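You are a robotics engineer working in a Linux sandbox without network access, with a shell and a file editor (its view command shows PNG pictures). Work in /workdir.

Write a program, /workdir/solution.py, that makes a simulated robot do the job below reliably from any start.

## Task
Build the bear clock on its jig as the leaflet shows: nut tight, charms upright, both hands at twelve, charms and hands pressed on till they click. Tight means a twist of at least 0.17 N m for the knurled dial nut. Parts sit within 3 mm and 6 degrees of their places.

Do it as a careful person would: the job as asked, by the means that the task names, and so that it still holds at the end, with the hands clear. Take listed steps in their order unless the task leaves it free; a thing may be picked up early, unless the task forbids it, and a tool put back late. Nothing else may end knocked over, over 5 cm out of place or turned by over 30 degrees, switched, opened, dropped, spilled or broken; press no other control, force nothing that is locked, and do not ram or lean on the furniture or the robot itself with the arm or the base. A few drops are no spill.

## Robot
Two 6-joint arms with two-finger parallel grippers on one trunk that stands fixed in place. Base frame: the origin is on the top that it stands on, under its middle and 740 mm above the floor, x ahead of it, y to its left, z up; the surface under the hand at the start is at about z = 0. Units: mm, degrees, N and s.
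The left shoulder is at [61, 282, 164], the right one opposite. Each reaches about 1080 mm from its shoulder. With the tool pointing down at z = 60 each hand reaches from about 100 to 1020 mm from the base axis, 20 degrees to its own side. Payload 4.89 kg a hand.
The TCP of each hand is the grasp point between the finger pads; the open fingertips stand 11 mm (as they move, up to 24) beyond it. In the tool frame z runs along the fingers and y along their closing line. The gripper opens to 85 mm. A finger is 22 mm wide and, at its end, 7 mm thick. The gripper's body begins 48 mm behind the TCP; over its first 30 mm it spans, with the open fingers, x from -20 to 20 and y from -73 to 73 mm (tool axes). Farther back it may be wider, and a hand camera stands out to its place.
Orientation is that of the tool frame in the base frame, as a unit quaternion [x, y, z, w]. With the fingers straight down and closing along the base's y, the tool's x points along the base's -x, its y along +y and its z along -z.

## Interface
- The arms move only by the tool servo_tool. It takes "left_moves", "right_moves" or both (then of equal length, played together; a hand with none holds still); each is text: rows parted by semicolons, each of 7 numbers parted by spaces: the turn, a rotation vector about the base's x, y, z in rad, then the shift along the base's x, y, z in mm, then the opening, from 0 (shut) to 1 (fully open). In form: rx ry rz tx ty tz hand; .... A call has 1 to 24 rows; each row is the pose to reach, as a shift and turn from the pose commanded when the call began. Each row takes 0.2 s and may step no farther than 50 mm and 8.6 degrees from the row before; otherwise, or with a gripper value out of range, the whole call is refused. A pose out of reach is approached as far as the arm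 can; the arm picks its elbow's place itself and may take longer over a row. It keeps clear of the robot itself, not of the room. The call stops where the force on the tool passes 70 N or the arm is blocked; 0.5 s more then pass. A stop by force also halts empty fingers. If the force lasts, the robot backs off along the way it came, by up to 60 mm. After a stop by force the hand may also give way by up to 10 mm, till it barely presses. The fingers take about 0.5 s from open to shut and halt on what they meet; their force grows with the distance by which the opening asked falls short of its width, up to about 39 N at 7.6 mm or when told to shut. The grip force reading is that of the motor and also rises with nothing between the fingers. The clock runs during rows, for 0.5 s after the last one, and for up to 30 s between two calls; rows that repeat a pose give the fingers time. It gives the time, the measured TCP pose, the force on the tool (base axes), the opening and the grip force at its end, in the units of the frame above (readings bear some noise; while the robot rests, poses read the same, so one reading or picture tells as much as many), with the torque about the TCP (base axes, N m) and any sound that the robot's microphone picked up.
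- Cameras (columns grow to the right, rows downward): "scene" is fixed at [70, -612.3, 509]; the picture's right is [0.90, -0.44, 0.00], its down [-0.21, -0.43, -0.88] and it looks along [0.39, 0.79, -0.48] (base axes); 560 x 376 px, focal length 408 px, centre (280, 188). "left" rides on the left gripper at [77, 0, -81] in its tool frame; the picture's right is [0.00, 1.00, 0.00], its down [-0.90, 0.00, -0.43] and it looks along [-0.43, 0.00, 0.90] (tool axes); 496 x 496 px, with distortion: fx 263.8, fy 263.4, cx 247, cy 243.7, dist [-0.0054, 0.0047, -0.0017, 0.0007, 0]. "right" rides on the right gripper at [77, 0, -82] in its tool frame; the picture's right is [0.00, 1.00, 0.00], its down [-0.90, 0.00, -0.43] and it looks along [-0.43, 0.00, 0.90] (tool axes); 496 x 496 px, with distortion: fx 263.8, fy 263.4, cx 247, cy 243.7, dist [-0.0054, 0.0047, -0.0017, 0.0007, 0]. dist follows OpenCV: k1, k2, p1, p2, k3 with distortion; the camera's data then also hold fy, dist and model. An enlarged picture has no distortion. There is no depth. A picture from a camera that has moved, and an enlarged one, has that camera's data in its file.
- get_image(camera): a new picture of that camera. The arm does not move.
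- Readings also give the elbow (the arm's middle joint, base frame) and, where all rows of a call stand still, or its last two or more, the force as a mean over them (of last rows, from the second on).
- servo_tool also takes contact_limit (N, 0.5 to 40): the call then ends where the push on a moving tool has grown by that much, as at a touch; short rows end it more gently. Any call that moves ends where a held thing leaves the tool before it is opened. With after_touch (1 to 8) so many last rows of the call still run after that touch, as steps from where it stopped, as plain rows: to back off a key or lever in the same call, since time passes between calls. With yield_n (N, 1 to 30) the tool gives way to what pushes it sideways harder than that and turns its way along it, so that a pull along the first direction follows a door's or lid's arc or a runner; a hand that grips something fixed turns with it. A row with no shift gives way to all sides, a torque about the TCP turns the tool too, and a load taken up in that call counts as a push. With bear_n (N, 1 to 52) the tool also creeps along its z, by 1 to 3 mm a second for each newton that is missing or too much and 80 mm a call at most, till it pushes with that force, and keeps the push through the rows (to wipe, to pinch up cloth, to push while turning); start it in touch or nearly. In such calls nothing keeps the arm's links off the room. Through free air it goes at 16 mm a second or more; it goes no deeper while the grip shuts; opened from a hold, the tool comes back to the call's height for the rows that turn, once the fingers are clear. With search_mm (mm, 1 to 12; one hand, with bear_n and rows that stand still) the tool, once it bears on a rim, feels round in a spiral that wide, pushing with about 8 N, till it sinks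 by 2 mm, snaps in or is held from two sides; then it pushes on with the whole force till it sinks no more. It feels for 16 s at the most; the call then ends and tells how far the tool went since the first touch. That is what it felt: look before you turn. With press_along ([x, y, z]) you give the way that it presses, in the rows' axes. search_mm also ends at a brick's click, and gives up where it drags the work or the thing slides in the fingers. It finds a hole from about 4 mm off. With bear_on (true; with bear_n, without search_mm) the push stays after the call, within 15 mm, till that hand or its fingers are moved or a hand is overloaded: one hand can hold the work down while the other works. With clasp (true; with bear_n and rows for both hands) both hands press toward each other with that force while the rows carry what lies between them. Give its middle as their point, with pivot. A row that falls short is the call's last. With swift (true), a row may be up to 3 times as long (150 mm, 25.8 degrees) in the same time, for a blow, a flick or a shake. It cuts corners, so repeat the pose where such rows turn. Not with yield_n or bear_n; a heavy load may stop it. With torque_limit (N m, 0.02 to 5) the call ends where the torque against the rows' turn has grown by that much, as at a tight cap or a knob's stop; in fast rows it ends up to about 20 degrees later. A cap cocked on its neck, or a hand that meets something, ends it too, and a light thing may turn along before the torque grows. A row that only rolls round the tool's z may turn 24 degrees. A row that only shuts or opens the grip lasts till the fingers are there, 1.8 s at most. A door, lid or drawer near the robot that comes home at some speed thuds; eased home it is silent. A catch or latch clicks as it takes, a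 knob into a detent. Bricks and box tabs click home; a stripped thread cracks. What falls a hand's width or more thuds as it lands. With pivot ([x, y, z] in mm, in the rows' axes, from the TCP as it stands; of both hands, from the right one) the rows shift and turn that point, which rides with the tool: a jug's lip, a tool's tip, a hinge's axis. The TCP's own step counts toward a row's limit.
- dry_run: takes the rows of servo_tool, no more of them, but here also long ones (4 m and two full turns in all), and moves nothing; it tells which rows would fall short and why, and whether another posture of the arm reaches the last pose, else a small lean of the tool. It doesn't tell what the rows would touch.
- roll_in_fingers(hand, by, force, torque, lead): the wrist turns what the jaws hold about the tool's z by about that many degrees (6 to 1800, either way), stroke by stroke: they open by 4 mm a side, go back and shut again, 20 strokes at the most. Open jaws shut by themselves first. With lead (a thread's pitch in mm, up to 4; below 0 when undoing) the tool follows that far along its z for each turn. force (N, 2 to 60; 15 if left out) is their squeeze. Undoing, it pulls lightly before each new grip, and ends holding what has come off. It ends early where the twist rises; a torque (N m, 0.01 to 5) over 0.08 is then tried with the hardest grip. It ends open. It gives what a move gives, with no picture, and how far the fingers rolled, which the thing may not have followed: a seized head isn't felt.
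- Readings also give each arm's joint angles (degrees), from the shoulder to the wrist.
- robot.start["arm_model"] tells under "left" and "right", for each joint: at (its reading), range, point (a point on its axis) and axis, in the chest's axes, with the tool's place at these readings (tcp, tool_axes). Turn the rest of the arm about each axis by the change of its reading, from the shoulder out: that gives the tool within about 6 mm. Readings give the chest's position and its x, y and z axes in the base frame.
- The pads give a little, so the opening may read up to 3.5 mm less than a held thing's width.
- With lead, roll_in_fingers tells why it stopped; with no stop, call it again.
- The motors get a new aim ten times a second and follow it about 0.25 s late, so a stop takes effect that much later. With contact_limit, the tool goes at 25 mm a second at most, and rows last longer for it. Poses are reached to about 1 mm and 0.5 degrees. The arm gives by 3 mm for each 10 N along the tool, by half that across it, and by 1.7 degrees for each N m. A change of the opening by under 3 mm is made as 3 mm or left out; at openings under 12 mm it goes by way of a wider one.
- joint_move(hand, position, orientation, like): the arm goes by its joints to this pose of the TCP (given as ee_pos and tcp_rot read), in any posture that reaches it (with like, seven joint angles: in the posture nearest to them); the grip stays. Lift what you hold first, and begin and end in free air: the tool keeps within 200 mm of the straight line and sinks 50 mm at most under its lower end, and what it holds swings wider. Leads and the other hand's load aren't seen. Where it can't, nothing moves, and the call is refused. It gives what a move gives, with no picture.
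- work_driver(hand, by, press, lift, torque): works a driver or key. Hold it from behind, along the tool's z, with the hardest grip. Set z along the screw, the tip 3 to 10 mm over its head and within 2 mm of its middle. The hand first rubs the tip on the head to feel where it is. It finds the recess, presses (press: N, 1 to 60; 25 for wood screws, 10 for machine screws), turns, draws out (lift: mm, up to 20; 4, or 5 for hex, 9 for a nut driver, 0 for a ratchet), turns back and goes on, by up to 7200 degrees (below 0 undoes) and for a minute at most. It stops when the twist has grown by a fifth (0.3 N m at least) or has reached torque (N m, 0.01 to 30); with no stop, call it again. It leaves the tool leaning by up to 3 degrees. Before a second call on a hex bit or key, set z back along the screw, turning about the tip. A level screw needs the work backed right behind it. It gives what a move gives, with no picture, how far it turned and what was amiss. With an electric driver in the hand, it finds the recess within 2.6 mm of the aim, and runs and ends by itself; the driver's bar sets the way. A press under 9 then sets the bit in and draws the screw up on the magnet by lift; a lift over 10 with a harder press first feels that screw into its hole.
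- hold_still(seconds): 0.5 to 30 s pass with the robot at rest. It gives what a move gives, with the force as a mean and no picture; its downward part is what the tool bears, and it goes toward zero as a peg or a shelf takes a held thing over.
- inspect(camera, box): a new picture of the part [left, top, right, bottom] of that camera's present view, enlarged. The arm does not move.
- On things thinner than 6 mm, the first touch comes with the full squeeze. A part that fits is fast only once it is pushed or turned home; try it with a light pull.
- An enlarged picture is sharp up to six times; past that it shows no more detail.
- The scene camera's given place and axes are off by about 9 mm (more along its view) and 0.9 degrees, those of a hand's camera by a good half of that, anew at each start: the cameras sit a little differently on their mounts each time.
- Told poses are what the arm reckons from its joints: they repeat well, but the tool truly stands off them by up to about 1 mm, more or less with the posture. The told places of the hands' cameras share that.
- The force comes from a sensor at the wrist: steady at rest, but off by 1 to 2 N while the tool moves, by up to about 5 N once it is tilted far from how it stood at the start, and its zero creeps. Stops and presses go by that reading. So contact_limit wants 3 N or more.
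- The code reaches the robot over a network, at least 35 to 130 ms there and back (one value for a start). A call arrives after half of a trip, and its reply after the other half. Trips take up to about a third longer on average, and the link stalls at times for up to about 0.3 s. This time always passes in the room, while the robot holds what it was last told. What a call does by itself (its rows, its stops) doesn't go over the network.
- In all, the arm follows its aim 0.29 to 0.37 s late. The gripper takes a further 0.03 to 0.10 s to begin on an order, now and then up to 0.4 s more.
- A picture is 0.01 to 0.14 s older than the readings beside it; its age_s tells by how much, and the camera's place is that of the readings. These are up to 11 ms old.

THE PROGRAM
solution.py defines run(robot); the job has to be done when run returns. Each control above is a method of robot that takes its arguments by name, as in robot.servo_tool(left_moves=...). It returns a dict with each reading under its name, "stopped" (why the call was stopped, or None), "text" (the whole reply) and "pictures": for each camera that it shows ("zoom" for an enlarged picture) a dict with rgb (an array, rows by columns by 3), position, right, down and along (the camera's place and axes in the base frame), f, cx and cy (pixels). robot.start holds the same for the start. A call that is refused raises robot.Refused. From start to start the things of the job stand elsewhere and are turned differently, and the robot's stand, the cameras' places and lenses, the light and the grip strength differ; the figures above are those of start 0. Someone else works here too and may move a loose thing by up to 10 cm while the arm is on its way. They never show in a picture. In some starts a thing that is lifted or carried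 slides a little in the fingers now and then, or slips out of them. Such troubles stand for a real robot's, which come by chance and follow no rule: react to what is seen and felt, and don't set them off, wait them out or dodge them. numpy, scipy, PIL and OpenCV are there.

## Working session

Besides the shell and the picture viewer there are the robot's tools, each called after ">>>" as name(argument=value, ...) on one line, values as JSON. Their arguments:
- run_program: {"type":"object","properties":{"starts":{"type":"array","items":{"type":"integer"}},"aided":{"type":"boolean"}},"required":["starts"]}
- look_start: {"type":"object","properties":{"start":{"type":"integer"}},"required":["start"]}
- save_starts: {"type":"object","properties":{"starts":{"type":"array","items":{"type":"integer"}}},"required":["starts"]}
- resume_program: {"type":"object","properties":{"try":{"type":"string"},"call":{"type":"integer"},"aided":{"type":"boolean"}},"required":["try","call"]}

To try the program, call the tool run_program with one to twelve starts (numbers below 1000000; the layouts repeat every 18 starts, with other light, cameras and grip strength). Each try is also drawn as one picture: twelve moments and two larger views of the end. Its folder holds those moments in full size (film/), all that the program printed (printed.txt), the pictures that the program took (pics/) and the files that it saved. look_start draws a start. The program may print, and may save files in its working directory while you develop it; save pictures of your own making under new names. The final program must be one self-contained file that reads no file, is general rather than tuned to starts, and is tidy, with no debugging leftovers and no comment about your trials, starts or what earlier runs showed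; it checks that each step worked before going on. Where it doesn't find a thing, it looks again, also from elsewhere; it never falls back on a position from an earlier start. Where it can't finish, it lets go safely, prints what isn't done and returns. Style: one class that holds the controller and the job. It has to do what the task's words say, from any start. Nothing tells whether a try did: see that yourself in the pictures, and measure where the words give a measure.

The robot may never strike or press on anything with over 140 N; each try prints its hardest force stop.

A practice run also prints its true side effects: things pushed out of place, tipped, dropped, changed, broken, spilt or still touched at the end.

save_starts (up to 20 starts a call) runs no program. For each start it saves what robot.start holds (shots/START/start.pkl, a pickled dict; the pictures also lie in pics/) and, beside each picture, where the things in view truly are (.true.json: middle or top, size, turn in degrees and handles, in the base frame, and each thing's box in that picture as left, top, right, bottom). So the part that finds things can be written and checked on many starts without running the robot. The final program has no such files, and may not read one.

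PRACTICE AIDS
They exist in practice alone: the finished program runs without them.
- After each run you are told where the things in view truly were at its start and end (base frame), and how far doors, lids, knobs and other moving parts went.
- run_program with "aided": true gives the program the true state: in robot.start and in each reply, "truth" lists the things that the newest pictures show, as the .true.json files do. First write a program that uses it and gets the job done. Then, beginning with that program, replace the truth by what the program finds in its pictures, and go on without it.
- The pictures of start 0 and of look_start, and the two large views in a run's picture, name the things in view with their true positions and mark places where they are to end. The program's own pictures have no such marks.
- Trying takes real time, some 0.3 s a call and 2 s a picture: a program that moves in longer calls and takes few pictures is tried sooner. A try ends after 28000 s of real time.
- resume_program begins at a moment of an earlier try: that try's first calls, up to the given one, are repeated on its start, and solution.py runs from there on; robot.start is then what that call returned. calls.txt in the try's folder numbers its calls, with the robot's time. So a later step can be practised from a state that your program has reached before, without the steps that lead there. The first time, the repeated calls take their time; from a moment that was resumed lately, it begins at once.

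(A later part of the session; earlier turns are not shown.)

```bash
cd /workdir; cat src/d_motion.py src/e_survey.py
```

```text
class ClockBuilder:
    """Controls the two arms and builds the clock."""

    def __init__(self, robot):
        self.robot = robot
        self.state = robot.start
        self.at_rest, self.heard = True, ""
        self.random = np.random.default_rng(0)
        self.opening = {hand: FULL_OPENING for hand in SIDE}
        self.load = {hand: NO_LOAD for hand in SIDE}
        self.trail = {hand: [] for hand in SIDE}
        self.mount, self.lens, self.mount_error, self.overviews, self.tint = {}, {}, {}, {}, {}
        for hand in SIDE:
            shown = robot.start["pictures"][hand]
            self.mount[hand] = inverse(self.tool(hand)) @ camera_pose(shown)
            self.lens[hand] = shown["f"], np.array([shown["cx"], shown["cy"]])
            self.mount_error[hand] = np.eye(4)
            self.overviews[hand] = [shown["rgb"]]
        self.calibrated = set()
        self.room = {"table": [solid(np.eye(4), 3000, 3000, -100, 0)], "mast": MAST,
                     "clutter": [solid(np.eye(4), 3000, 3000, 0, 28)], "unexplored": unexplored(-3000, 3000),
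                     "walls": walls(800, self.tool("right")[1, 3] - 300, self.tool("left")[1, 3] + 300)}
        self.main = self.active = "left"
        self.jig = self.rack = self.dial = self.block = None
        self.hints = {kind: [] for kind in KINDS}
        self.nut_face = np.array([0.0, 0.0, 1.0])
        self.bench, self.mounted, self.failed_grips = [], [], []
        self.done = []  #dev

    # ------------------------------------------------------------------------ readings

    def command(self, name, **arguments):
        reply = getattr(self.robot, name)(**arguments)
        if "left_ee_pos" in reply:
            self.state, self.at_rest = reply, name == "hold_still"
        self.heard += str(reply.get("heard") or "") + " "
        return reply

    def tool(self, hand):
        pose = shift(*self.state[hand + "_ee_pos"])
        pose[:3, :3] = Rotation.from_quat(self.state[hand + "_tcp_rot"]).as_matrix()
        return pose

    def joints(self, hand):
        read = np.delete(np.array(self.state[hand + "_joint angles"], float), 2)
        solved = joints_for(hand, self.tool(hand))[0]
        return solved if np.abs(solved - read).max() < 5 else read

    def width(self, hand):
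        return self.state[hand + "_gripper_width"]

    # ------------------------------------------------------------------------ keeping clear

    def obstacles(self, ignore=()):
        """The solids of the room, except the groups named in ignore."""
        return [body for name, group in self.room.items() if name not in ignore for body in group]

    def spheres(self, hand, joints, opening, load):
        tools, links = arm_at(hand, joints)
        local = np.vstack([gripper_spheres(opening), load])
        return np.concatenate([links, apply_each(tools, local[:, :3])], 1), np.r_[LINKS[:, 5], local[:, 3]]

    def clearance(self, hand, joints, bodies, opening=None, load=None, other=PARKED):
        """For each row of joint angles, how far the arm stays from the bodies, itself and the other arm."""
        joints = np.reshape(joints, (-1, 6))
        result = np.full(len(joints), -np.inf)
        out = (UPPER_ARM * np.sin(np.radians(joints[:, 1])) + FOREARM * np.sin(np.radians(joints[:, 1:3].sum(1)))
               + WRIST * np.cos(np.radians(joints[:, 1:3].sum(1) - joints[:, 3])))
        valid = ((joints >= JOINT_LOW) & (joints <= JOINT_HIGH)).all(1) & (out > 60)
        if not valid.any():
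            return result
        centres, radii = self.spheres(hand, joints[valid], self.width(hand) if opening is None else opening,
                                      self.load[hand] if load is None else load)
        gaps = [(distance_to(body, centres[:, WRIST_ON:]) - radii[WRIST_ON:]).min(1) for body in PEDESTALS]
        for body in bodies:
            near = distance_to(body, centres[:, len(LINKS) - 1]) < (np.inf if body.half[2] > 20 or len(self.load[hand]) > 30 else 260)
            gaps.append(np.full(len(centres), np.inf))
            gaps[-1][near] = (distance_to(body, centres[near]) - radii).min(1, initial=np.inf)
        link = np.r_[LINKS[:, 6], np.full(len(radii) - len(LINKS), 4)]
        inner, outer = link <= 1, (link >= 2) & (radii > 7)
        pairs = np.linalg.norm(centres[:, inner, None] - centres[:, None, outer], axis=3) - radii[inner, None] - radii[outer]
        gaps.append(pairs[:, link[outer] - link[inner, None] >= 2].min(1) - SELF_MARGIN)
        others, other_radii = self.spheres(OTHER[hand], other, self.width(OTHER[hand]), self.load[OTHER[hand]])
        mine, theirs = radii > 7, other_radii > 7
        pairs = np.linalg.norm(centres[:, mine, None] - others[0, theirs], axis=3)
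        gaps.append((pairs - radii[mine, None] - other_radii[theirs]).min((1, 2)) - SELF_MARGIN)
        result[valid] = np.min(gaps, 0)
        return result

    def route(self, hand, goal, ignore=()):
        """Postures from the present one to the goal, with clear joint-space lines between them."""
        start, bodies, other = self.joints(hand), self.obstacles(ignore), self.joints(OTHER[hand])
        ends = self.clearance(hand, [start, goal], bodies, other=other)
        known = {}

        def clear(a, b):
            key = a.tobytes() + b.tobytes()
            if key not in known:
                postures = np.linspace(a, b, 2 * steps_between(hand, a, b, 36, 8) + 1)
                need = np.full(len(postures), 12.0)
                for end, gap in zip((start, goal), ends):
                    need = np.minimum(need, gap - 1 + np.abs(postures - end).max(1) / 2)
                known[key] = (self.clearance(hand, postures, bodies, other=other) >= need).all()
            return known[key]

        def displaced(posture, offset):
            return joints_for(hand, shift(*offset) @ arm_at(hand, posture)[0][0])[0]

        def detours():
            yield []
            for height in (30, 60, 100, 160, 240):
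                over_start, over_goal = displaced(start, (0, 0, height)), displaced(goal, (0, 0, height))
                yield from ([over_goal], [over_start], [over_start, over_goal])
            for attempt in range(400):
                if attempt == 100:
                    yield from (self.trail[hand][:count] for count in range(1, len(self.trail[hand]) + 1))
                shares = self.random.uniform([0, 0.2, 0.75], [0.25, 0.8, 1])[self.random.random(3) < 0.7]
                yield [displaced(start + (goal - start) * share, self.random.normal([0, 0, 50], 40 + attempt / 3))
                       for share in shares]

        for stops in detours():
            path = [start, *stops, goal]
            if (self.clearance(hand, stops, bodies, other=other) > 0).all() and all(map(clear, path, path[1:])):
                return path
        return None

    # ------------------------------------------------------------------------ moving

    def follow(self, hand, poses, **options):
        """Sends tool poses as rows. Returns why the arm stopped early, or None."""
        while poses:
            now = self.tool(hand)
            poses = line_between(now, poses[0], 48, 8.3) + poses[1:]
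            sent, poses = poses[:ROWS], poses[ROWS:]
            rows = [[*rotation_between(now, pose), *(pose - now)[:3, 3], self.opening[hand] / FULL_OPENING] for pose in sent]
            text = ";".join(" ".join("%.5f" % number for number in row) for row in rows)
            reply = self.command("servo_tool", **{hand + "_moves": text}, **options)
            if reply["stopped"]:
                return reply["stopped"]
            distance, angle = apart(self.tool(hand), sent[-1])
            if distance > 15 or angle > 5:
                return "fell short"
        return None

    def slide(self, hand, goal, step=30.0, rest=0, **options):
        """Moves the tool along a straight line."""
        return self.follow(hand, line_between(self.tool(hand), goal, step, 6) + [goal] * rest, **options)

    def settle(self, hand, goal, tolerance=0.35):
        """Corrects the tool's pose till it is at the goal."""
        for _ in range(4):
            distance, angle = apart(self.tool(hand), goal)
            if distance < tolerance and angle < 0.4:
                break
            self.slide(hand, goal, rest=1)

    def set_opening(self, hand, opening):
        self.opening[hand] = min(opening, FULL_OPENING)
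        self.follow(hand, [self.tool(hand)] * 2)

    def move_joints(self, hand, goal, ignore=(), pace=1.0):
        """Takes a clear way to a posture and tells whether the arm got there."""
        path = self.route(hand, goal, ignore)
        if path is None:
            self.note("no route", hand, goal)  #dev
            return False
        poses, self.trail[hand] = [], (path[-2::-1] + self.trail[hand])[:20]
        for a, b in zip(path, path[1:]):
            leg = list(arm_at(hand, np.linspace(a, b, steps_between(hand, a, b, 44 * pace, 7.6 * pace) + 1)[1:])[0])
            poses += leg + leg[-1:]
        stopped = self.follow(hand, poses)
        distance, angle = apart(self.tool(hand), poses[-1])
        if stopped or distance > 4 or angle > 2: self.note("MOVE FAILED", hand, stopped, distance, angle, self.state["text"][-400:])  #dev
        return not stopped and distance < 4 and angle < 2

    def park(self, hand):
        if np.abs(self.joints(hand) - PARKED).max() > 3 and not self.move_joints(hand, PARKED):
            self.retreat(hand)
            if not self.move_joints(hand, PARKED):
                raise RuntimeError("the %s arm finds no way out of the work area" % hand)

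    def travel(self, hand, goal, ignore=(), pace=1.0):
        """Takes the tool to a pose, with the other arm parked, and tells whether it got there."""
        self.park(OTHER[hand])
        self.active = hand
        return self.move_joints(hand, joints_for(hand, goal)[0], ignore, pace)

    def retreat(self, hand, distance=60.0, ignore=()):
        """Backs the tool off, straight up or along its own axis, whichever keeps it clearer."""
        now, bodies = self.tool(hand), self.obstacles(ignore)
        goals = [shift(z=distance) @ now, now @ shift(z=-distance), shift(z=distance / 2) @ now, now @ shift(z=-distance / 2)]
        gaps = self.clearance(hand, joints_for(hand, goals), bodies)
        self.slide(hand, goals[np.argmax(np.minimum(gaps, 5))], step=20)

    # ------------------------------------------------------------------------ looking

    def photograph(self, hand, target, span):
        """A picture from the hand's camera, enlarged to a span (mm) round the target."""
        if not self.at_rest:
            self.command("hold_still", seconds=0.5)
        focal, centre = self.lens[hand]
        seen = apply(inverse(self.tool(hand) @ self.mount[hand] @ self.mount_error[hand]), target)
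        half = int(np.clip(span / 2 / seen[2] * focal, 42, PICTURE / 2))
        left, top = np.clip(seen[:2] / seen[2] * focal + centre, half, PICTURE - half).astype(int) - half
        box = [int(left), int(top), int(left + 2 * half), int(top + 2 * half)]
        shown = self.command("inspect", camera=hand, box=box)["pictures"]["zoom"]
        picture = Record(hand=hand, rgb=np.asarray(shown["rgb"]), told=camera_pose(shown), focal=shown["f"],
                         centre=np.array([shown["cx"], shown["cy"]]) - 0.5, tool=self.tool(hand), opening=self.width(hand),
                         joints={name: self.joints(name) for name in SIDE}, fields={})
        if hand not in self.tint or span > 500:
            self.overviews[hand].append(picture.rgb)
            self.tint[hand] = table_tint(self.overviews[hand])
        picture.camera = picture.told @ self.mount_error[hand]
        self.keep(picture, target)  #dev
        picture.colours = colours(picture.rgb, self.tint[hand])
        picture.smooth = cv2.GaussianBlur(picture.rgb.astype(np.float32), (0, 0), 0.8)
        picture.robot = robot_mask(picture)
        return picture

    def viewpoints(self, hand, target, distance, span, slant, unlike=()):
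        """Clear tool poses that see the target, the best first.

        The line of sight is wanted at the slant from the vertical, and away from the lines of
        the pictures in unlike.
        """
        mount = self.mount[hand] @ self.mount_error[hand]
        above_fingers = min(18.0, np.degrees(span / 2 / distance))
        sight = (mount @ turn("x", above_fingers))[:3, 2]
        level = np.degrees(np.arctan2(-sight[0], sight[2]))
        poses, costs = [], []
        for yaw, lean, stretch in product(range(-180, 180, 20), (-45, -32, -20, -8, 8, 20, 32, 45), (1.0, 1.3, 1.7)):
            pose = turn("z", yaw) @ turn("y", level - lean) @ DOWN
            line = pose[:3, :3] @ sight
            poses.append(shift(*(target - distance * stretch * line - pose[:3, :3] @ mount[:3, 3])) @ pose)
            angles = [np.degrees(np.arccos(min(1, line @ unit(target - other.camera[:3, 3])))) for other in unlike]
            costs.append(abs(abs(lean) - slant) / 15 + 5 * (stretch - 1) + max(0, 35 - min(angles, default=35)) / 5)
        joints = joints_for(hand, poses)
        effort = np.abs(joints - self.joints(hand)).max(1) / 100 + np.abs(joints[:, 5]) / 200
        bodies = self.obstacles()
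        tall = self.obstacles(("unexplored", "clutter", "movement")) + PEDESTALS
        for index in np.argsort(costs + effort)[:np.isfinite(effort).sum()]:
            if self.clearance(hand, joints[index], bodies)[0] < 12:
                continue
            ray = np.linspace(apply(poses[index], mount[:3, 3]), target + [0, 0, 15], 30)[:-2]
            links = np.vstack([arm_at(hand, joints[index])[1][0, :WRIST_ON], arm_at(OTHER[hand], PARKED)[1][0, :WRIST_ON]])
            if (np.linalg.norm(ray[:, None] - links, axis=2).min() > 75
                    and all(distance_to(body, ray).min() > 5 for body in tall)):
                yield poses[index]

    def look(self, hand, target, distance, span, slant=25, unlike=()):
        """Moves the hand to see the target and returns a picture, or None where it cannot."""
        target = np.array(target, float)
        for _, pose in zip(range(3), self.viewpoints(hand, target, distance, span, slant, unlike)):
            if self.travel(hand, pose):
                return self.photograph(hand, target, span)
        return None

    def look_round(self, hand, target, distance, span, slants):
        """Pictures of the target from several sides."""
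        pictures = []
        for slant in slants:
            pictures += filter(None, [self.look(hand, target, distance, span, slant, pictures)])
        return pictures

    # ------------------------------------------------------------------------ the survey

    def find_jig(self):
        """Looks along the bench till the jig is seen; the arm on its side becomes the main one."""
        pictures = []
        middle = self.tool("left")[1, 3] - 140
        for slant, across in product((10, 28), (0, -300, 300, -600, -900)):
            hand = "left" if middle + across > -100 else "right"
            pictures += self.look_round(hand, [330, middle + across, 0], 520, 760, [slant])
            merit, pose = max((search(group, pale_wood, JIG_PLAN, JIG_EDGES, BOARD_TOP, range(0, 90, 3), calibrate=True)
                               for group in (pictures[-1:], pictures)[:len(pictures)]), key=lambda found: found[0], default=(0, None))
            self.note("jig", merit)  #dev
            if merit > 0.8 and hand != ("left" if pose[1, 3] > 0 else "right"):
                hand = OTHER[hand]
                pictures += self.look_round(hand, pose[:3, 3], 520, 760, [slant])
            if merit > 0.8:
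                self.room["jig"] = jig_solids(pose)
                pose, close = self.calibrate(hand, pose, JIG_EDGES)
                if pose is not None:
                    turned = [pose @ turn("z", 90 * quarter) for quarter in range(4)]
                    self.jig = max(turned, key=lambda p: fit_pose(close, p, printed(FULL_WALL_EDGES), [1], FLAT, slack=[0.05] * 6)[1])
                    self.main, self.room["jig"] = hand, jig_solids(self.jig)
                    return
        raise RuntimeError("the jig is nowhere to be seen")

    def calibrate(self, hand, pose, edges):
        """Finds how a hand's camera sits, from several views of one board.

        Returns the board's pose, or None if the views do not agree, and the pictures.
        """
        pictures = self.look_round(hand, pose[:3, 3] + [0, 0, BOARD_TOP], 300, 300, (32, 20, 32, 20, 32))
        pose, agreement, error = fit_pose(pictures, pose, printed(edges), [12, 12, 8, 5, 3, 2, 1, 1], FLAT, True)
        self.note("calibrated", hand, agreement, _show(pose), error[:3, 3])  #dev
        if agreement < 0.28 or len(pictures) < 3:
            return None, pictures
        self.calibrated.add(hand)
        self.mount_error[hand] = self.mount_error[hand] @ error
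        for picture in pictures:
            picture.camera = picture.told @ self.mount_error[hand]
        return pose, pictures

    def overview(self, slant):
        """Pictures that cover the bench round the jig."""
        side, middle = SIDE[self.main], self.jig[1, 3]
        return [picture for x, y in ((180, 220), (490, 220), (490, -80), (490, -380), (180, -380), (180, -80))
                for picture in self.look_round(self.main, [x, middle + side * y, 0], 520, 560, [slant])]

    def find_dial(self, pictures):
        """The pose of the loose dial's face, or None."""
        found = [search(pictures, pale_wood, DIAL_PLAN, DIAL_EDGES, height, range(0, 360, 6), free=FREE) for height in (69, 40, 9)]
        merit, pose = max(found, key=lambda one: one[0])
        self.note("dial", [round(m, 2) for m, _ in found], _show(pose))  #dev
        return pose if merit > 1.0 else None

    def find_block(self, pictures):
        """Looks for the block that is meant to bear the loose dial, when the dial is not on it."""
        found = [search(pictures, dark_wood, BLOCK_PLAN, BLOCK_EDGES, 60, [yaw], [(self.jig, 130), (self.dial, 60)]) for yaw in range(0, 90, 10)]
        merit, pose = max(found, key=lambda one: one[0])
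        self.note("block", merit, _show(pose))  #dev
        if merit > 0.7:
            self.block, self.room["block"] = pose, [solid(pose, 50, 50, 0, 60)]

    def survey(self):
        """Finds the jig and maps what stands round it."""
        self.find_jig()
        side, (x, y) = SIDE[self.main], self.jig[:2, 3]
        self.room["walls"] = walls(x + 495, y - 640, y + 640)
        pictures = self.overview(22)
        score, leaflet = match_plan(pictures, paper, LEAFLET_PLAN, 0, range(-130, -49, 2))
        self.note("leaflet", score, _show(leaflet))  #dev
        self.dial = self.find_dial(pictures)
        if self.dial is None:
            pictures += self.overview(8)
            self.dial = self.find_dial(pictures)
        if self.dial is None:
            raise RuntimeError("the dial is nowhere to be seen")
        self.room["dial"] = dial_solids(self.dial)
        self.room["block"] = [column(shift(*self.dial[:2, 3]), 75, 0, self.dial[2, 3] - 9)]
        if tilt_of(self.dial) > 5 or self.dial[2, 3] < 60:
            self.find_block(pictures)
        merit, rack = search(pictures, pale_wood, RACK_PLAN, RACK_EDGES, RACK_TOP, range(0, 180, 3),
                             [(self.jig, 150), (self.dial, 130), (shift(x, y - side * 900), 350)])
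        self.note("rack", merit, _show(rack))  #dev
        if merit > 0.75:
            self.rack, self.room["rack"] = rack, [solid(rack, 112, 84, 0, RACK_TOP)]
        if score > 0.45:
            right, left = sorted((y - side * 650, y + side * 520))
            self.room["leaflet"] = leaflet_solids(leaflet)
            self.room["unexplored"] = unexplored(-3000, right) + unexplored(left, 3000)
        self.bench = pictures
        self.gather_hints(pictures)
        for pose, edges in ((self.jig, JIG_EDGES), (self.rack, RACK_EDGES)):
            if len(self.calibrated) < 2 and pose is not None and np.linalg.norm(pose[:3, 3] - SHOULDER[OTHER[self.main]]) < 1050:
                self.calibrate(OTHER[self.main], pose, edges)
```

```bash
cd /workdir; cat src/f_parts.py src/g_grasp.py
```

```text
    # ------------------------------------------------------------------------ finding parts

    def landing(self, picture, pixel):
        """Where a part seen at the pixel would lie, or None if the line of sight meets no place for one."""
        line = on_plane(picture, pixel, np.arange(min(280, picture.camera[2, 3]), -3, -2)[:, None])
        first = {name: min(np.argmax(np.r_[distance_to(body, line) < 0, True]) for body in group)
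                 for name, group in self.room.items() if name not in ("clutter", "unexplored", "movement") and group}
        support = min(first, key=first.get)
        place = line[max(0, first[support] - 6)]
        taken = [(self.dial @ offset)[:3, 3] for _, offset in self.mounted]
        if support == "dial":
            taken += list(apply(self.dial, lifted(EARS * 1.05, 10)))
        if (support in ("leaflet", "mast", "walls") or place[0] < -30 or any(np.linalg.norm((place - spot)[:2]) < 19 for spot in taken)
                or any(distance_to(body, place) < 0 for body in PEDESTALS + self.room["unexplored"][::3] * ("leaflet" in self.room))):
            return None
        return place

    def sightings(self, picture, kind):
        """The patches in a picture that may be parts of the kind, each with its place."""
        found, model = [], KINDS[kind]
        depth = np.linalg.norm(on_plane(picture, [PICTURE / 2] * 2, 10) - picture.camera[:3, 3])
        for outline in blobs(picture, kind, depth):
            middle, sides, _ = cv2.minAreaRect(outline)
            place = self.landing(picture, middle)
            if place is not None:
                sight = place - picture.camera[:3, 3]
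                scale = sight @ picture.camera[:3, 2] / picture.focal
                area = cv2.contourArea(outline) * scale ** 2 * (unit(sight) @ picture.camera[:3, 2])
                if model.length[0] < max(sides) * scale < model.length[1] and model.area[0] < area < model.area[1]:
                    found.append(Record(place=place, outline=outline))
        return found

    def gather_hints(self, pictures):
        """Notes where parts seem to lie."""
        for picture, kind in product(pictures, self.hints):
            for seen in self.sightings(picture, kind):
                known = [hint for hint in self.hints[kind] if np.linalg.norm((hint.place - seen.place)[:2]) < 25]
                if known:
                    known[0].votes += 1
                else:
                    self.hints[kind].append(Record(place=seen.place, votes=1))
        self.room["movement"] = [column(shift(*hint.place[:2]), 52, 0, 56) for hint in self.hints.get("movement", ())]

    def forget(self, kind, place):
        self.hints[kind] = [hint for hint in self.hints[kind] if np.linalg.norm((hint.place - place)[:2]) > 25]

    def floating(self, kind, pose):
        """How far a part in this pose is above its support. A peg may stick in a hole of a board."""
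        bodies = self.obstacles(("clutter", "unexplored", "movement", "walls", "mast"))
        whole, body = (min(distance_to(body, apply(pose, points)).min() for body in bodies)
                       for points in (KINDS[kind].hull, KINDS[kind].corners))
        return body - 0.35 if whole < -4 and tilt_of(pose) < 12 and pose[2, 3] > 4 else whole

    def unrest(self, kind, pose):
        return max(0.0, abs(self.floating(kind, pose)) - 1.5)

    def recognise(self, kind, pictures, views, near):
        """The pose of the part whose patches the views show, and a merit up to 1."""
        poses, misses = guess_poses(views, kind, near)
        likely = np.argsort(misses + 0.15 * (1 - poses[:, 2, 2]))[:120]
        likely = likely[np.argsort([misses[index] + 0.06 * self.unrest(kind, poses[index]) for index in likely])]
        upright = np.argsort(misses + 100 * (poses[:, 2, 2] < 0.99))[:4 if KINDS[kind].period > 1 else 1]
        tried, best = [], (None, 0.0)
        for guess in poses[np.r_[upright, likely]]:
            if len(tried) < 16 and best[1] < 0.75 and all(apart(guess, other)[1] > 20 for other in tried):
                pose, merit = fit_part(pictures, kind, guess, (50, 50, 50, 8, 8, 40), by_colour=True)
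                merit -= 0.03 * self.unrest(kind, pose) + 0.1 * (tilt_of(pose) > 110)
                tried.append(guess)
                best = max(best, (pose, merit), key=lambda found: found[1])
        self.tried = len(tried)  #dev
        if best[1] > 0.3 and tilt_of(best[0]) < 6:
            level = fit_part(pictures, kind, planar(*best[0][:3, 3], yaw_of(best[0])), (3, 3, 3, 0.01, 0.01, 5))
            return level if level[1] > best[1] - 0.08 else best
        return best

    def examine(self, hand, kind, place):
        """Looks closely at a place from up to three sides. Returns the part there, or None, and the number of looks."""
        pictures, views = [], []
        for slant in (32, 32, 20):
            picture = self.look(hand, place, 160 + KINDS[kind].length[1], 90 + KINDS[kind].length[1], slant, pictures)
            if picture is None:
                break
            pictures.append(picture)
            seen = sorted(self.sightings(picture, kind), key=lambda patch: np.linalg.norm(patch.place - place))
            if seen and np.linalg.norm(seen[0].place - place) < (25 if views else 50):
                views.append((picture, seen[0].outline))
                place = seen[0].place
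            if len(pictures) > 1:
                pose, merit = self.recognise(kind, pictures, views, place) if views else (None, 0.0)
                self.note("examined", kind, place, len(views), merit, pose is not None and (_show(pose), round(self.floating(kind, pose), 1)))  #dev
                if merit > (0.6 if len(pictures) == 2 else 0.45):
                    if kind == "nut" and pose[:3, 2] @ self.nut_face < 0:
                        pose = pose @ NUT_FLIP
                    gap = self.floating(kind, pose)
                    return Record(kind=kind, pose=shift(z=-gap * (gap < 2.5)) @ pose, pictures=pictures), len(pictures)
                if merit < 0.2:
                    break
        if pictures:
            self.gather_hints([self.photograph(hand, place, 480)])
        return None, len(pictures)

    def awkwardness(self, hand, place):
        """A cost for working at a place with a hand: close to its base, far out, or after a change of arms."""
        distance = np.linalg.norm((place - SHOULDER[hand])[..., :2], axis=-1)
        return 5 * ramp(distance, 270, 170) + 4 * ramp(distance, 850, 920) + 1.5 * (hand != self.active)

    def locate(self, kind):
        """Finds a loose part of the kind, searching the bench again when the hints run out."""
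        for slant in (None, 34, 12, 45):
            if slant:
                self.gather_hints(self.overview(slant))
            tried = [np.full(3, np.inf)]
            while True:
                hints = [hint for hint in self.hints[kind] if np.linalg.norm(tried - hint.place, axis=1).min() > 20]
                if not hints:
                    break
                hint = max(hints, key=lambda hint: 25 * hint.votes - np.linalg.norm(hint.place - self.jig[:3, 3]))
                place = hint.place
                tried.append(place)
                self.forget(kind, place)
                for hand in sorted(self.calibrated, key=lambda hand: self.awkwardness(hand, place)):
                    part, looks = self.examine(hand, kind, place)
                    if part:
                        self.forget(kind, part.pose[:3, 3])
                        part.relayed = hint.votes >= RELAYED
                        return part
                    if looks > 1:
                        break
        raise RuntimeError("no loose %s is to be seen" % kind)

    # ------------------------------------------------------------------------ picking up and putting down

    def gripper_gaps(self, tools, opening, bodies):
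        """For each tool pose, how far the gripper stays from the bodies."""
        local = gripper_spheres(opening)
        centres = apply_each(tools, local[:, :3])
        near = [body for body in bodies if distance_to(body, tools[:, :3, 3]).min() < 190]
        return np.min([(distance_to(body, centres) - local[:, 3] - 4 * (local[:, 3] > 10)).min(1) for body in near], 0)

    def reachable(self, hand, tools, opening, bodies, margin=0.7):
        return self.clearance(hand, joints_for(hand, tools), bodies, opening, NO_LOAD).min() > margin

    def round_part(self, part):
        """The obstacles that count while a loose part is being taken."""
        others = [hint.place for group in self.hints.values() for hint in group]
        return (self.obstacles(["clutter"] + ["movement"] * (part.kind == "movement"))
                + [column(shift(*place), 17, -10, 9) for place in others if 60 < np.linalg.norm(place - part.pose[:3, 3]) < 200])

    def round_seat(self, kind):
        """The obstacles that count while a part is being seated."""
        return self.obstacles(["clutter", "spindle", "movement"] + ["jig"] * (kind == "movement"))

    def can_seat(self, hand, kind, seated, width, margin):
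        return (self.reachable(hand, [seated, shift(z=50) @ seated], width + 5, self.round_seat(kind), margin)
                and self.reachable(hand, shift(z=-15) @ seated, width, []))

    def crowd(self, part):
        """Points round a part at which all its pictures show some other thing."""
        steps = np.arange(-54, 55, 3.0)
        points = apply(part.pose, KINDS[part.kind].middle) + np.array(list(product(steps, steps, (-8, -3, 2, 7))))
        points = points[points[:, 2] > 1]
        for picture in part.pictures:
            own = cv2.dilate(silhouette(picture, KINDS[part.kind].layers, part.pose), np.ones((15, 15), np.uint8)) > 0
            if len(points):
                points = points[sample(membership(picture, "other") * ~own * (1 - picture.robot), project(picture, points)) > 0.6]
        return points

    def grip_costs(self, part, tools, widths):
        """What it costs to take a part with the tool in each pose: for leaning, for neighbours and for earlier failures."""
        costs, crowd = np.degrees(np.arccos(np.clip(-tools[:, 2, 2], -1, 1))) / 25, self.crowd(part)
        for index, (tool, width) in enumerate(zip(tools, widths)):
            x, y, z = apply(inverse(tool), crowd).T
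            costs[index] += min(40, ((np.abs(x) < 13) & (np.abs(y) < (width + PLAY) / 2 + 9) & (z < fingertip(width) + 1)).sum()) / 4
        for failed in self.failed_grips:
            costs += 3 * (np.linalg.norm(tools[:, :3, 3] - failed[:3, 3], axis=1) < 25) * (np.abs(tools[:, :3, 1] @ failed[:3, 1]) > 0.95)
        return costs

    def grip_choices(self, part, seat):
        """Clear ways to take a part, the best first: (hand, grip, whether it can go straight to its seat)."""
        grips = [grip for grip in KINDS[part.kind].grips if (part.pose @ grip.pose)[2, 2] < -0.3]
        yield from self.clear_grips(part, seat, grips)
        for roll in (14, 26):
            yield from self.clear_grips(part, seat, [askew(grip, side * roll) for grip in grips if grip.plain for side in (1, -1)])

    def clear_grips(self, part, seat, grips):
        local = np.array([grip.approach for grip in grips])
        widths, pitches, plain, costs = np.array([(grip.width, grip.pitch, grip.plain, grip.cost) for grip in grips]).T
        tools, place = part.pose @ local, part.pose[:3, 3]
        bodies = self.round_part(part)
        usable, direct = np.ones(len(grips), bool), (plain > 0) & (np.abs(pitches) <= 10 * (part.kind in CLICKING))
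        for width in np.unique(widths.round()):
            group = widths.round() == width
            usable[group] = np.minimum(*(self.gripper_gaps(tools[group], width + extra, bodies) for extra in (0, PLAY))) > 0.9
            group &= usable & direct
            if group.any():
                direct[group] = self.gripper_gaps(seat @ local[group], width + 5, self.round_seat(part.kind)) > 0.9
        costs[usable] += self.grip_costs(part, tools[usable], widths[usable])
        costs += np.maximum(pitches / 25, -pitches / 12)
        choices = []
        for hand in self.calibrated:
            at_part, at_seat = joints_for(hand, tools)[:, 5], joints_for(hand, seat @ local)[:, 5]
            fetching = costs + self.awkwardness(hand, place) + np.abs(at_part - self.joints(hand)[5]) / 300
            seating = fetching + self.awkwardness(hand, seat[:3, 3]) + np.abs(at_seat - at_part) / 300 + np.abs(pitches) / 10
            choices += [(fetching[index] + 7.5, index, hand, False) for index in np.flatnonzero(usable & np.isfinite(fetching))]
            choices += [(seating[index] - part.relayed * 20, index, hand, True) for index in np.flatnonzero(usable & direct & np.isfinite(seating))]
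        for cost, index, hand, straight in sorted(choices):
            tool, width = tools[index], widths[index]
            way = [tool, tool @ shift(z=-20), tool @ shift(z=-STANDOFF), shift(z=12) @ tool @ shift(z=-STANDOFF)]
            if self.reachable(hand, way, width + PLAY, bodies) and (not straight or self.can_seat(hand, part.kind, seat @ local[index], width, 0.7)):
                self.note("grip", hand, straight, "cost", cost, "dir", round(yaw_of(local[index] @ DOWN)), "pitch", pitches[index], "own", grips[index].cost)  #dev
                yield hand, grips[index], straight

    def approach(self, part, seat):
        """Goes to the stand-off of the best grip that an arm gets to. Returns that choice, or three times None."""
        balked = []
        for hand, grip, straight in self.grip_choices(part, seat):
            standoff = part.pose @ grip.approach @ shift(z=-STANDOFF)
            if not any(hand == other and apart(standoff, pose)[1] < 25 for other, pose in balked):
                self.set_opening(hand, grip.width + PLAY)
                if self.travel(hand, standoff, ["movement"] * (part.kind == "movement")):
                    return hand, grip, straight
                balked.append((hand, standoff))
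            if len(balked) > 6:
                break
        return None, None, None

    def holding(self, hand):
        return self.width(hand) > 6 and self.opening[hand] == 0

    def let_go(self, hand, play=7.0):
        self.set_opening(hand, self.width(hand) + play)
        self.load[hand] = NO_LOAD

    def lower_till_borne(self, hand):
        """Lowers what the hand holds till something bears it."""
        if self.holding(hand):
            now = self.tool(hand)
            self.slide(hand, shift(z=fingertip(0) - now[2, 3]) @ now, step=4, contact_limit=4)

    def carry(self, hand, points, radius):
        self.load[hand] = np.c_[points, np.full(len(points), radius)]

    def close_on(self, hand, goal, width):
        """Feels forward to a pose and shuts the fingers. Tells whether they hold something of the width."""
        opening = self.opening[hand]
        self.slide(hand, goal @ shift(z=-20))
        self.slide(hand, goal, step=4, rest=1, contact_limit=6)
        self.note("down", (self.tool(hand) - goal)[:3, 3], self.state["stopped"] is not None)  #dev
        if apart(self.tool(hand), goal)[0] < 2.5:
            self.set_opening(hand, 0)
            self.note("shut", self.width(hand), width)  #dev
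            if abs(self.width(hand) - width) < 4:
                return True
            self.set_opening(hand, opening)
        self.failed_grips.append(goal)
        self.slide(hand, goal @ shift(z=-STANDOFF), step=15)
        return False

    def pick(self, hand, part, grip):
        """From the stand-off, checks that the part is still there and lifts it. Tells whether it is held."""
        model = KINDS[part.kind]
        picture = self.photograph(hand, apply(part.pose, model.middle), model.length[1] + 45)
        pose, merit = fit_part([picture], part.kind, part.pose, (4, 4, 0.02, 0.02, 0.02, 3))
        self.note("standoff", merit, _show(pose), (pose - part.pose)[:3, 3])  #dev
        if merit < 0.4 or not self.close_on(hand, pose @ grip.approach, grip.width):
            return False
        self.follow(hand, [shift(z=rise) @ pose @ grip.approach @ shift(z=-back) for rise, back in ((4, 0), (12, 0), (12, 18), (12, STANDOFF))])
        self.carry(hand, apply(inverse(grip.pose), model.hull[::len(model.hull) // 24]), 3)
        return self.holding(hand)

    def ways_out(self, start, bodies):
        """The level directions in which a part can slide from a point, those that lead to most room first."""
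        ways = lifted(ring(1, 24), 0)
        tracks = start + np.arange(0, NUDGE + 1, 10)[:, None, None] * ways
        below, above = (np.min([distance_to(body, tracks + [0, 0, rise]) for body in bodies[1:] + PEDESTALS], 0) for rise in (0, 62))
        out = np.min([np.linalg.norm((tracks - shoulder)[..., :2], axis=2) for shoulder in SHOULDER.values()], 0)
        merit = np.minimum(below, 30) + np.minimum(above, 40) + np.minimum(out, 300)
        good = (below.min(0) > np.clip(below[0] - 2, 0, 16)) & (merit[-1] > merit[0] - 1)
        return ways[good][np.argsort(self.random.uniform(0, 8, 24)[good] - merit[-1, good])]

    def nudges(self, part):
        """Clear ways to push a part toward more room with the shut fingers: the hand and the tool's poses."""
        hull, middle = apply(part.pose, KINDS[part.kind].hull), apply(part.pose, KINDS[part.kind].middle) * [1, 1, 0]
        bodies, spheres, bottom, top = self.round_part(part), gripper_spheres(0), hull[:, 2].min(), hull[:, 2].max()
        tools = np.array([turn("z", bearing) @ turn("y", lean) @ turn("z", spin) @ DOWN @ shift(z=-fingertip(0))
                          for lean, bearing, spin in product(range(8, 70, 12), range(0, 360, 20), range(0, 360, 45))])
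        centres = apply_each(tools, spheres[:, :3])
        for way, height in product(self.ways_out(middle + [0, 0, bottom + 3], bodies), (bottom + 3, top - 7)):
            lift = height - centres[:, spheres[:, 3] == 0, 2].min(1)
            low = centres[..., 2] - spheres[:, 3] + lift[:, None] < top
            back = np.where(low, centres @ way + spheres[:, 3], -np.inf).max(1) - ((hull - middle) @ way).min() + 2
            starts = tools.copy()
            starts[:, :3, 3] += middle + np.outer(lift, [0, 0, 1]) - np.outer(back, way)
            strokes = np.stack([starts @ shift(z=-STANDOFF), starts, shift(*way * NUDGE) @ starts], 1)
            clear = np.min([self.gripper_gaps(strokes[:, index], 0, bodies) for index in range(3)], 0) > 0.9
            for stroke, hand in product(strokes[clear][np.argsort(back[clear])], self.calibrated):
                if self.reachable(hand, stroke, 0, bodies):
                    yield hand, stroke
                    break

    def nudge(self, part):
        """Pushes a part that no grip reaches out of its corner."""
        for hand, (standoff, start, end) in self.nudges(part):
            self.note("NUDGE", hand, _show(start @ DOWN), (end - start)[:3, 3])  #dev
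            self.set_opening(hand, 2)
            if self.travel(hand, standoff):
                if not self.slide(hand, start, step=4, rest=1, contact_limit=5):
                    self.slide(hand, end, step=4, contact_limit=6)
                self.slide(hand, self.tool(hand) @ shift(z=-STANDOFF), step=15)
                self.set_opening(hand, 25)
                return

    def measure_held(self, hand, kind, held):
        """How a part sits in the fingers, starting from how it is thought to; None if it cannot be told."""
        model = KINDS[kind]
        picture = self.photograph(hand, apply(self.tool(hand) @ held, model.middle), model.length[1] + 25)
        tool, pads = self.tool(hand), shift(z=fingertip(self.width(hand)) - 3)
        best = fit_part([picture], kind, tool @ held, (2, 2, 2, 0.03, 0.03, 5), tool)
        first = best[1]  #dev
        for x, z, angle in product((0, -4, 4), (0, 4), (0, -15, 15)):
            if best[1] < 0.7 or (x, z, angle) == (0, 0, 0):
                guess = tool @ shift(x, 0, z) @ pads @ turn("y", angle) @ inverse(pads) @ held
                pose, merit = fit_part([picture], kind, guess, (3, 3, 3, 0.5, 5, 10), tool)
                best = max(best, (pose, merit - 0.06), key=lambda found: found[1])
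        self.note("held", first, best[1], apply(inverse(tool) @ best[0], model.middle) - apply(held, model.middle), np.degrees(rotation_between(held, inverse(tool) @ best[0])))  #dev
        return inverse(tool) @ best[0] if best[1] > 0.35 else None

    def free_spots(self, seat):
        """Places on the bare table from which a hand can take a part to the seat, the best first."""
        hand = min(self.calibrated, key=lambda hand: self.awkwardness(hand, seat[:3, 3]) - 1.4 * (hand != self.active))
        spots = np.array([(x, self.jig[1, 3] - SIDE[self.main] * y, 0) for x in range(180, 601, 20) for y in range(-200, 501, 20)], float)
        spots = spots[np.abs(np.linalg.norm(spots - SHOULDER[hand], axis=1) - 570) < 240]
        room = np.min([distance_to(body, spots + [0, 0, 5]) for body in self.obstacles(("table", "clutter")) + PEDESTALS], 0)
        for group in self.hints.values():
            for hint in group:
                room = np.minimum(room, np.linalg.norm(spots - hint.place, axis=1) - 35)
        bare = np.zeros(len(spots))
        around = spots[:, None] + lifted(np.vstack([ring(12, 6), ring(26, 12), ring(40, 18)]), 0)
        for picture in self.bench:
            table = (np.hypot(picture.colours[..., 0], picture.colours[..., 1]) < 0.12) * (1 - picture.robot)
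            bare = np.maximum(bare, sample(table.astype(np.float32), project(picture, around)).mean(1))
        merit = np.minimum(room, 70) + 300 * bare - np.linalg.norm(spots - seat[:3, 3], axis=1) / 20 + self.random.uniform(0, 10, len(spots))
        return spots[room > 20][np.argsort(-merit[room > 20])]

    def set_down(self, hand, kind, held, seat):
        """Puts the held part on a free spot, as nearly face up as the gripper allows."""
        model, opening, bodies = KINDS[kind], self.width(hand) + 7, self.obstacles(("clutter",))
        face, spheres, spots = held[:3, 2], gripper_spheres(opening), self.free_spots(seat)
        wanted = np.degrees(np.arctan2(face[0], -face[2]))
        spots = spots[np.linalg.norm(spots - SHOULDER[hand], axis=1) < 900][:40]
        for short, spot, yaw in product((0, 20, 40, 60, 80, 100, 110, 120), spots, self.random.permutation(12) * 30):
            tool = turn("z", yaw) @ turn("y", wanted - np.sign(wanted) * min(short, abs(wanted))) @ DOWN
            if short == 0:
                tool = twist([0, 0, 0, *np.degrees(np.cross(tool[:3, :3] @ face, [0, 0, 1]))]) @ tool
            lowest = apply(tool @ held, model.hull)[:, 2].min()
            drop = max(0.0, lowest + 1 - (apply(tool, spheres[:, :3])[:, 2] - 1.2 * spheres[:, 3]).min())
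            tool = shift(*(spot - apply(tool @ held, model.middle))[:2], drop - lowest) @ tool
            way = [shift(z=45) @ tool, tool, shift(z=8) @ tool @ shift(z=-STANDOFF)]
            if drop < 1.5 + min(short, 60) / 5 and self.reachable(hand, way, opening, bodies, 0.5) and self.travel(hand, way[0]):
                self.note("set down", spot, "short", short, "lean", wanted, "drop", drop)  #dev
                self.slide(hand, shift(z=6) @ tool)
                self.slide(hand, shift(z=-3 * (drop == 0)) @ tool, step=1.2, contact_limit=3.5)
                self.let_go(hand)
                self.slide(hand, way[2], step=15)
                self.hints[kind].append(Record(place=spot + [0, 0, 10], votes=RELAYED))
                self.nut_face = tool[:3, :3] @ face if kind == "nut" else self.nut_face
                return
            if not self.holding(hand):
                return self.recover(hand, kind, self.tool(hand)[:3, 3])
        raise RuntimeError("there is no room to put the %s down" % kind)

    def recover(self, hand, kind, place):
        """After a part was missed or lost: looks afresh round the place where it was."""
        self.note("RECOVER", kind, place, self.state["stopped"])  #dev
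        self.load[hand] = NO_LOAD
        if self.opening[hand] == 0:
            self.set_opening(hand, 25)
        self.forget(kind, place)
        self.gather_hints(self.look_round(hand, [*place[:2], 10], 360, 480, [25, 25]))
```

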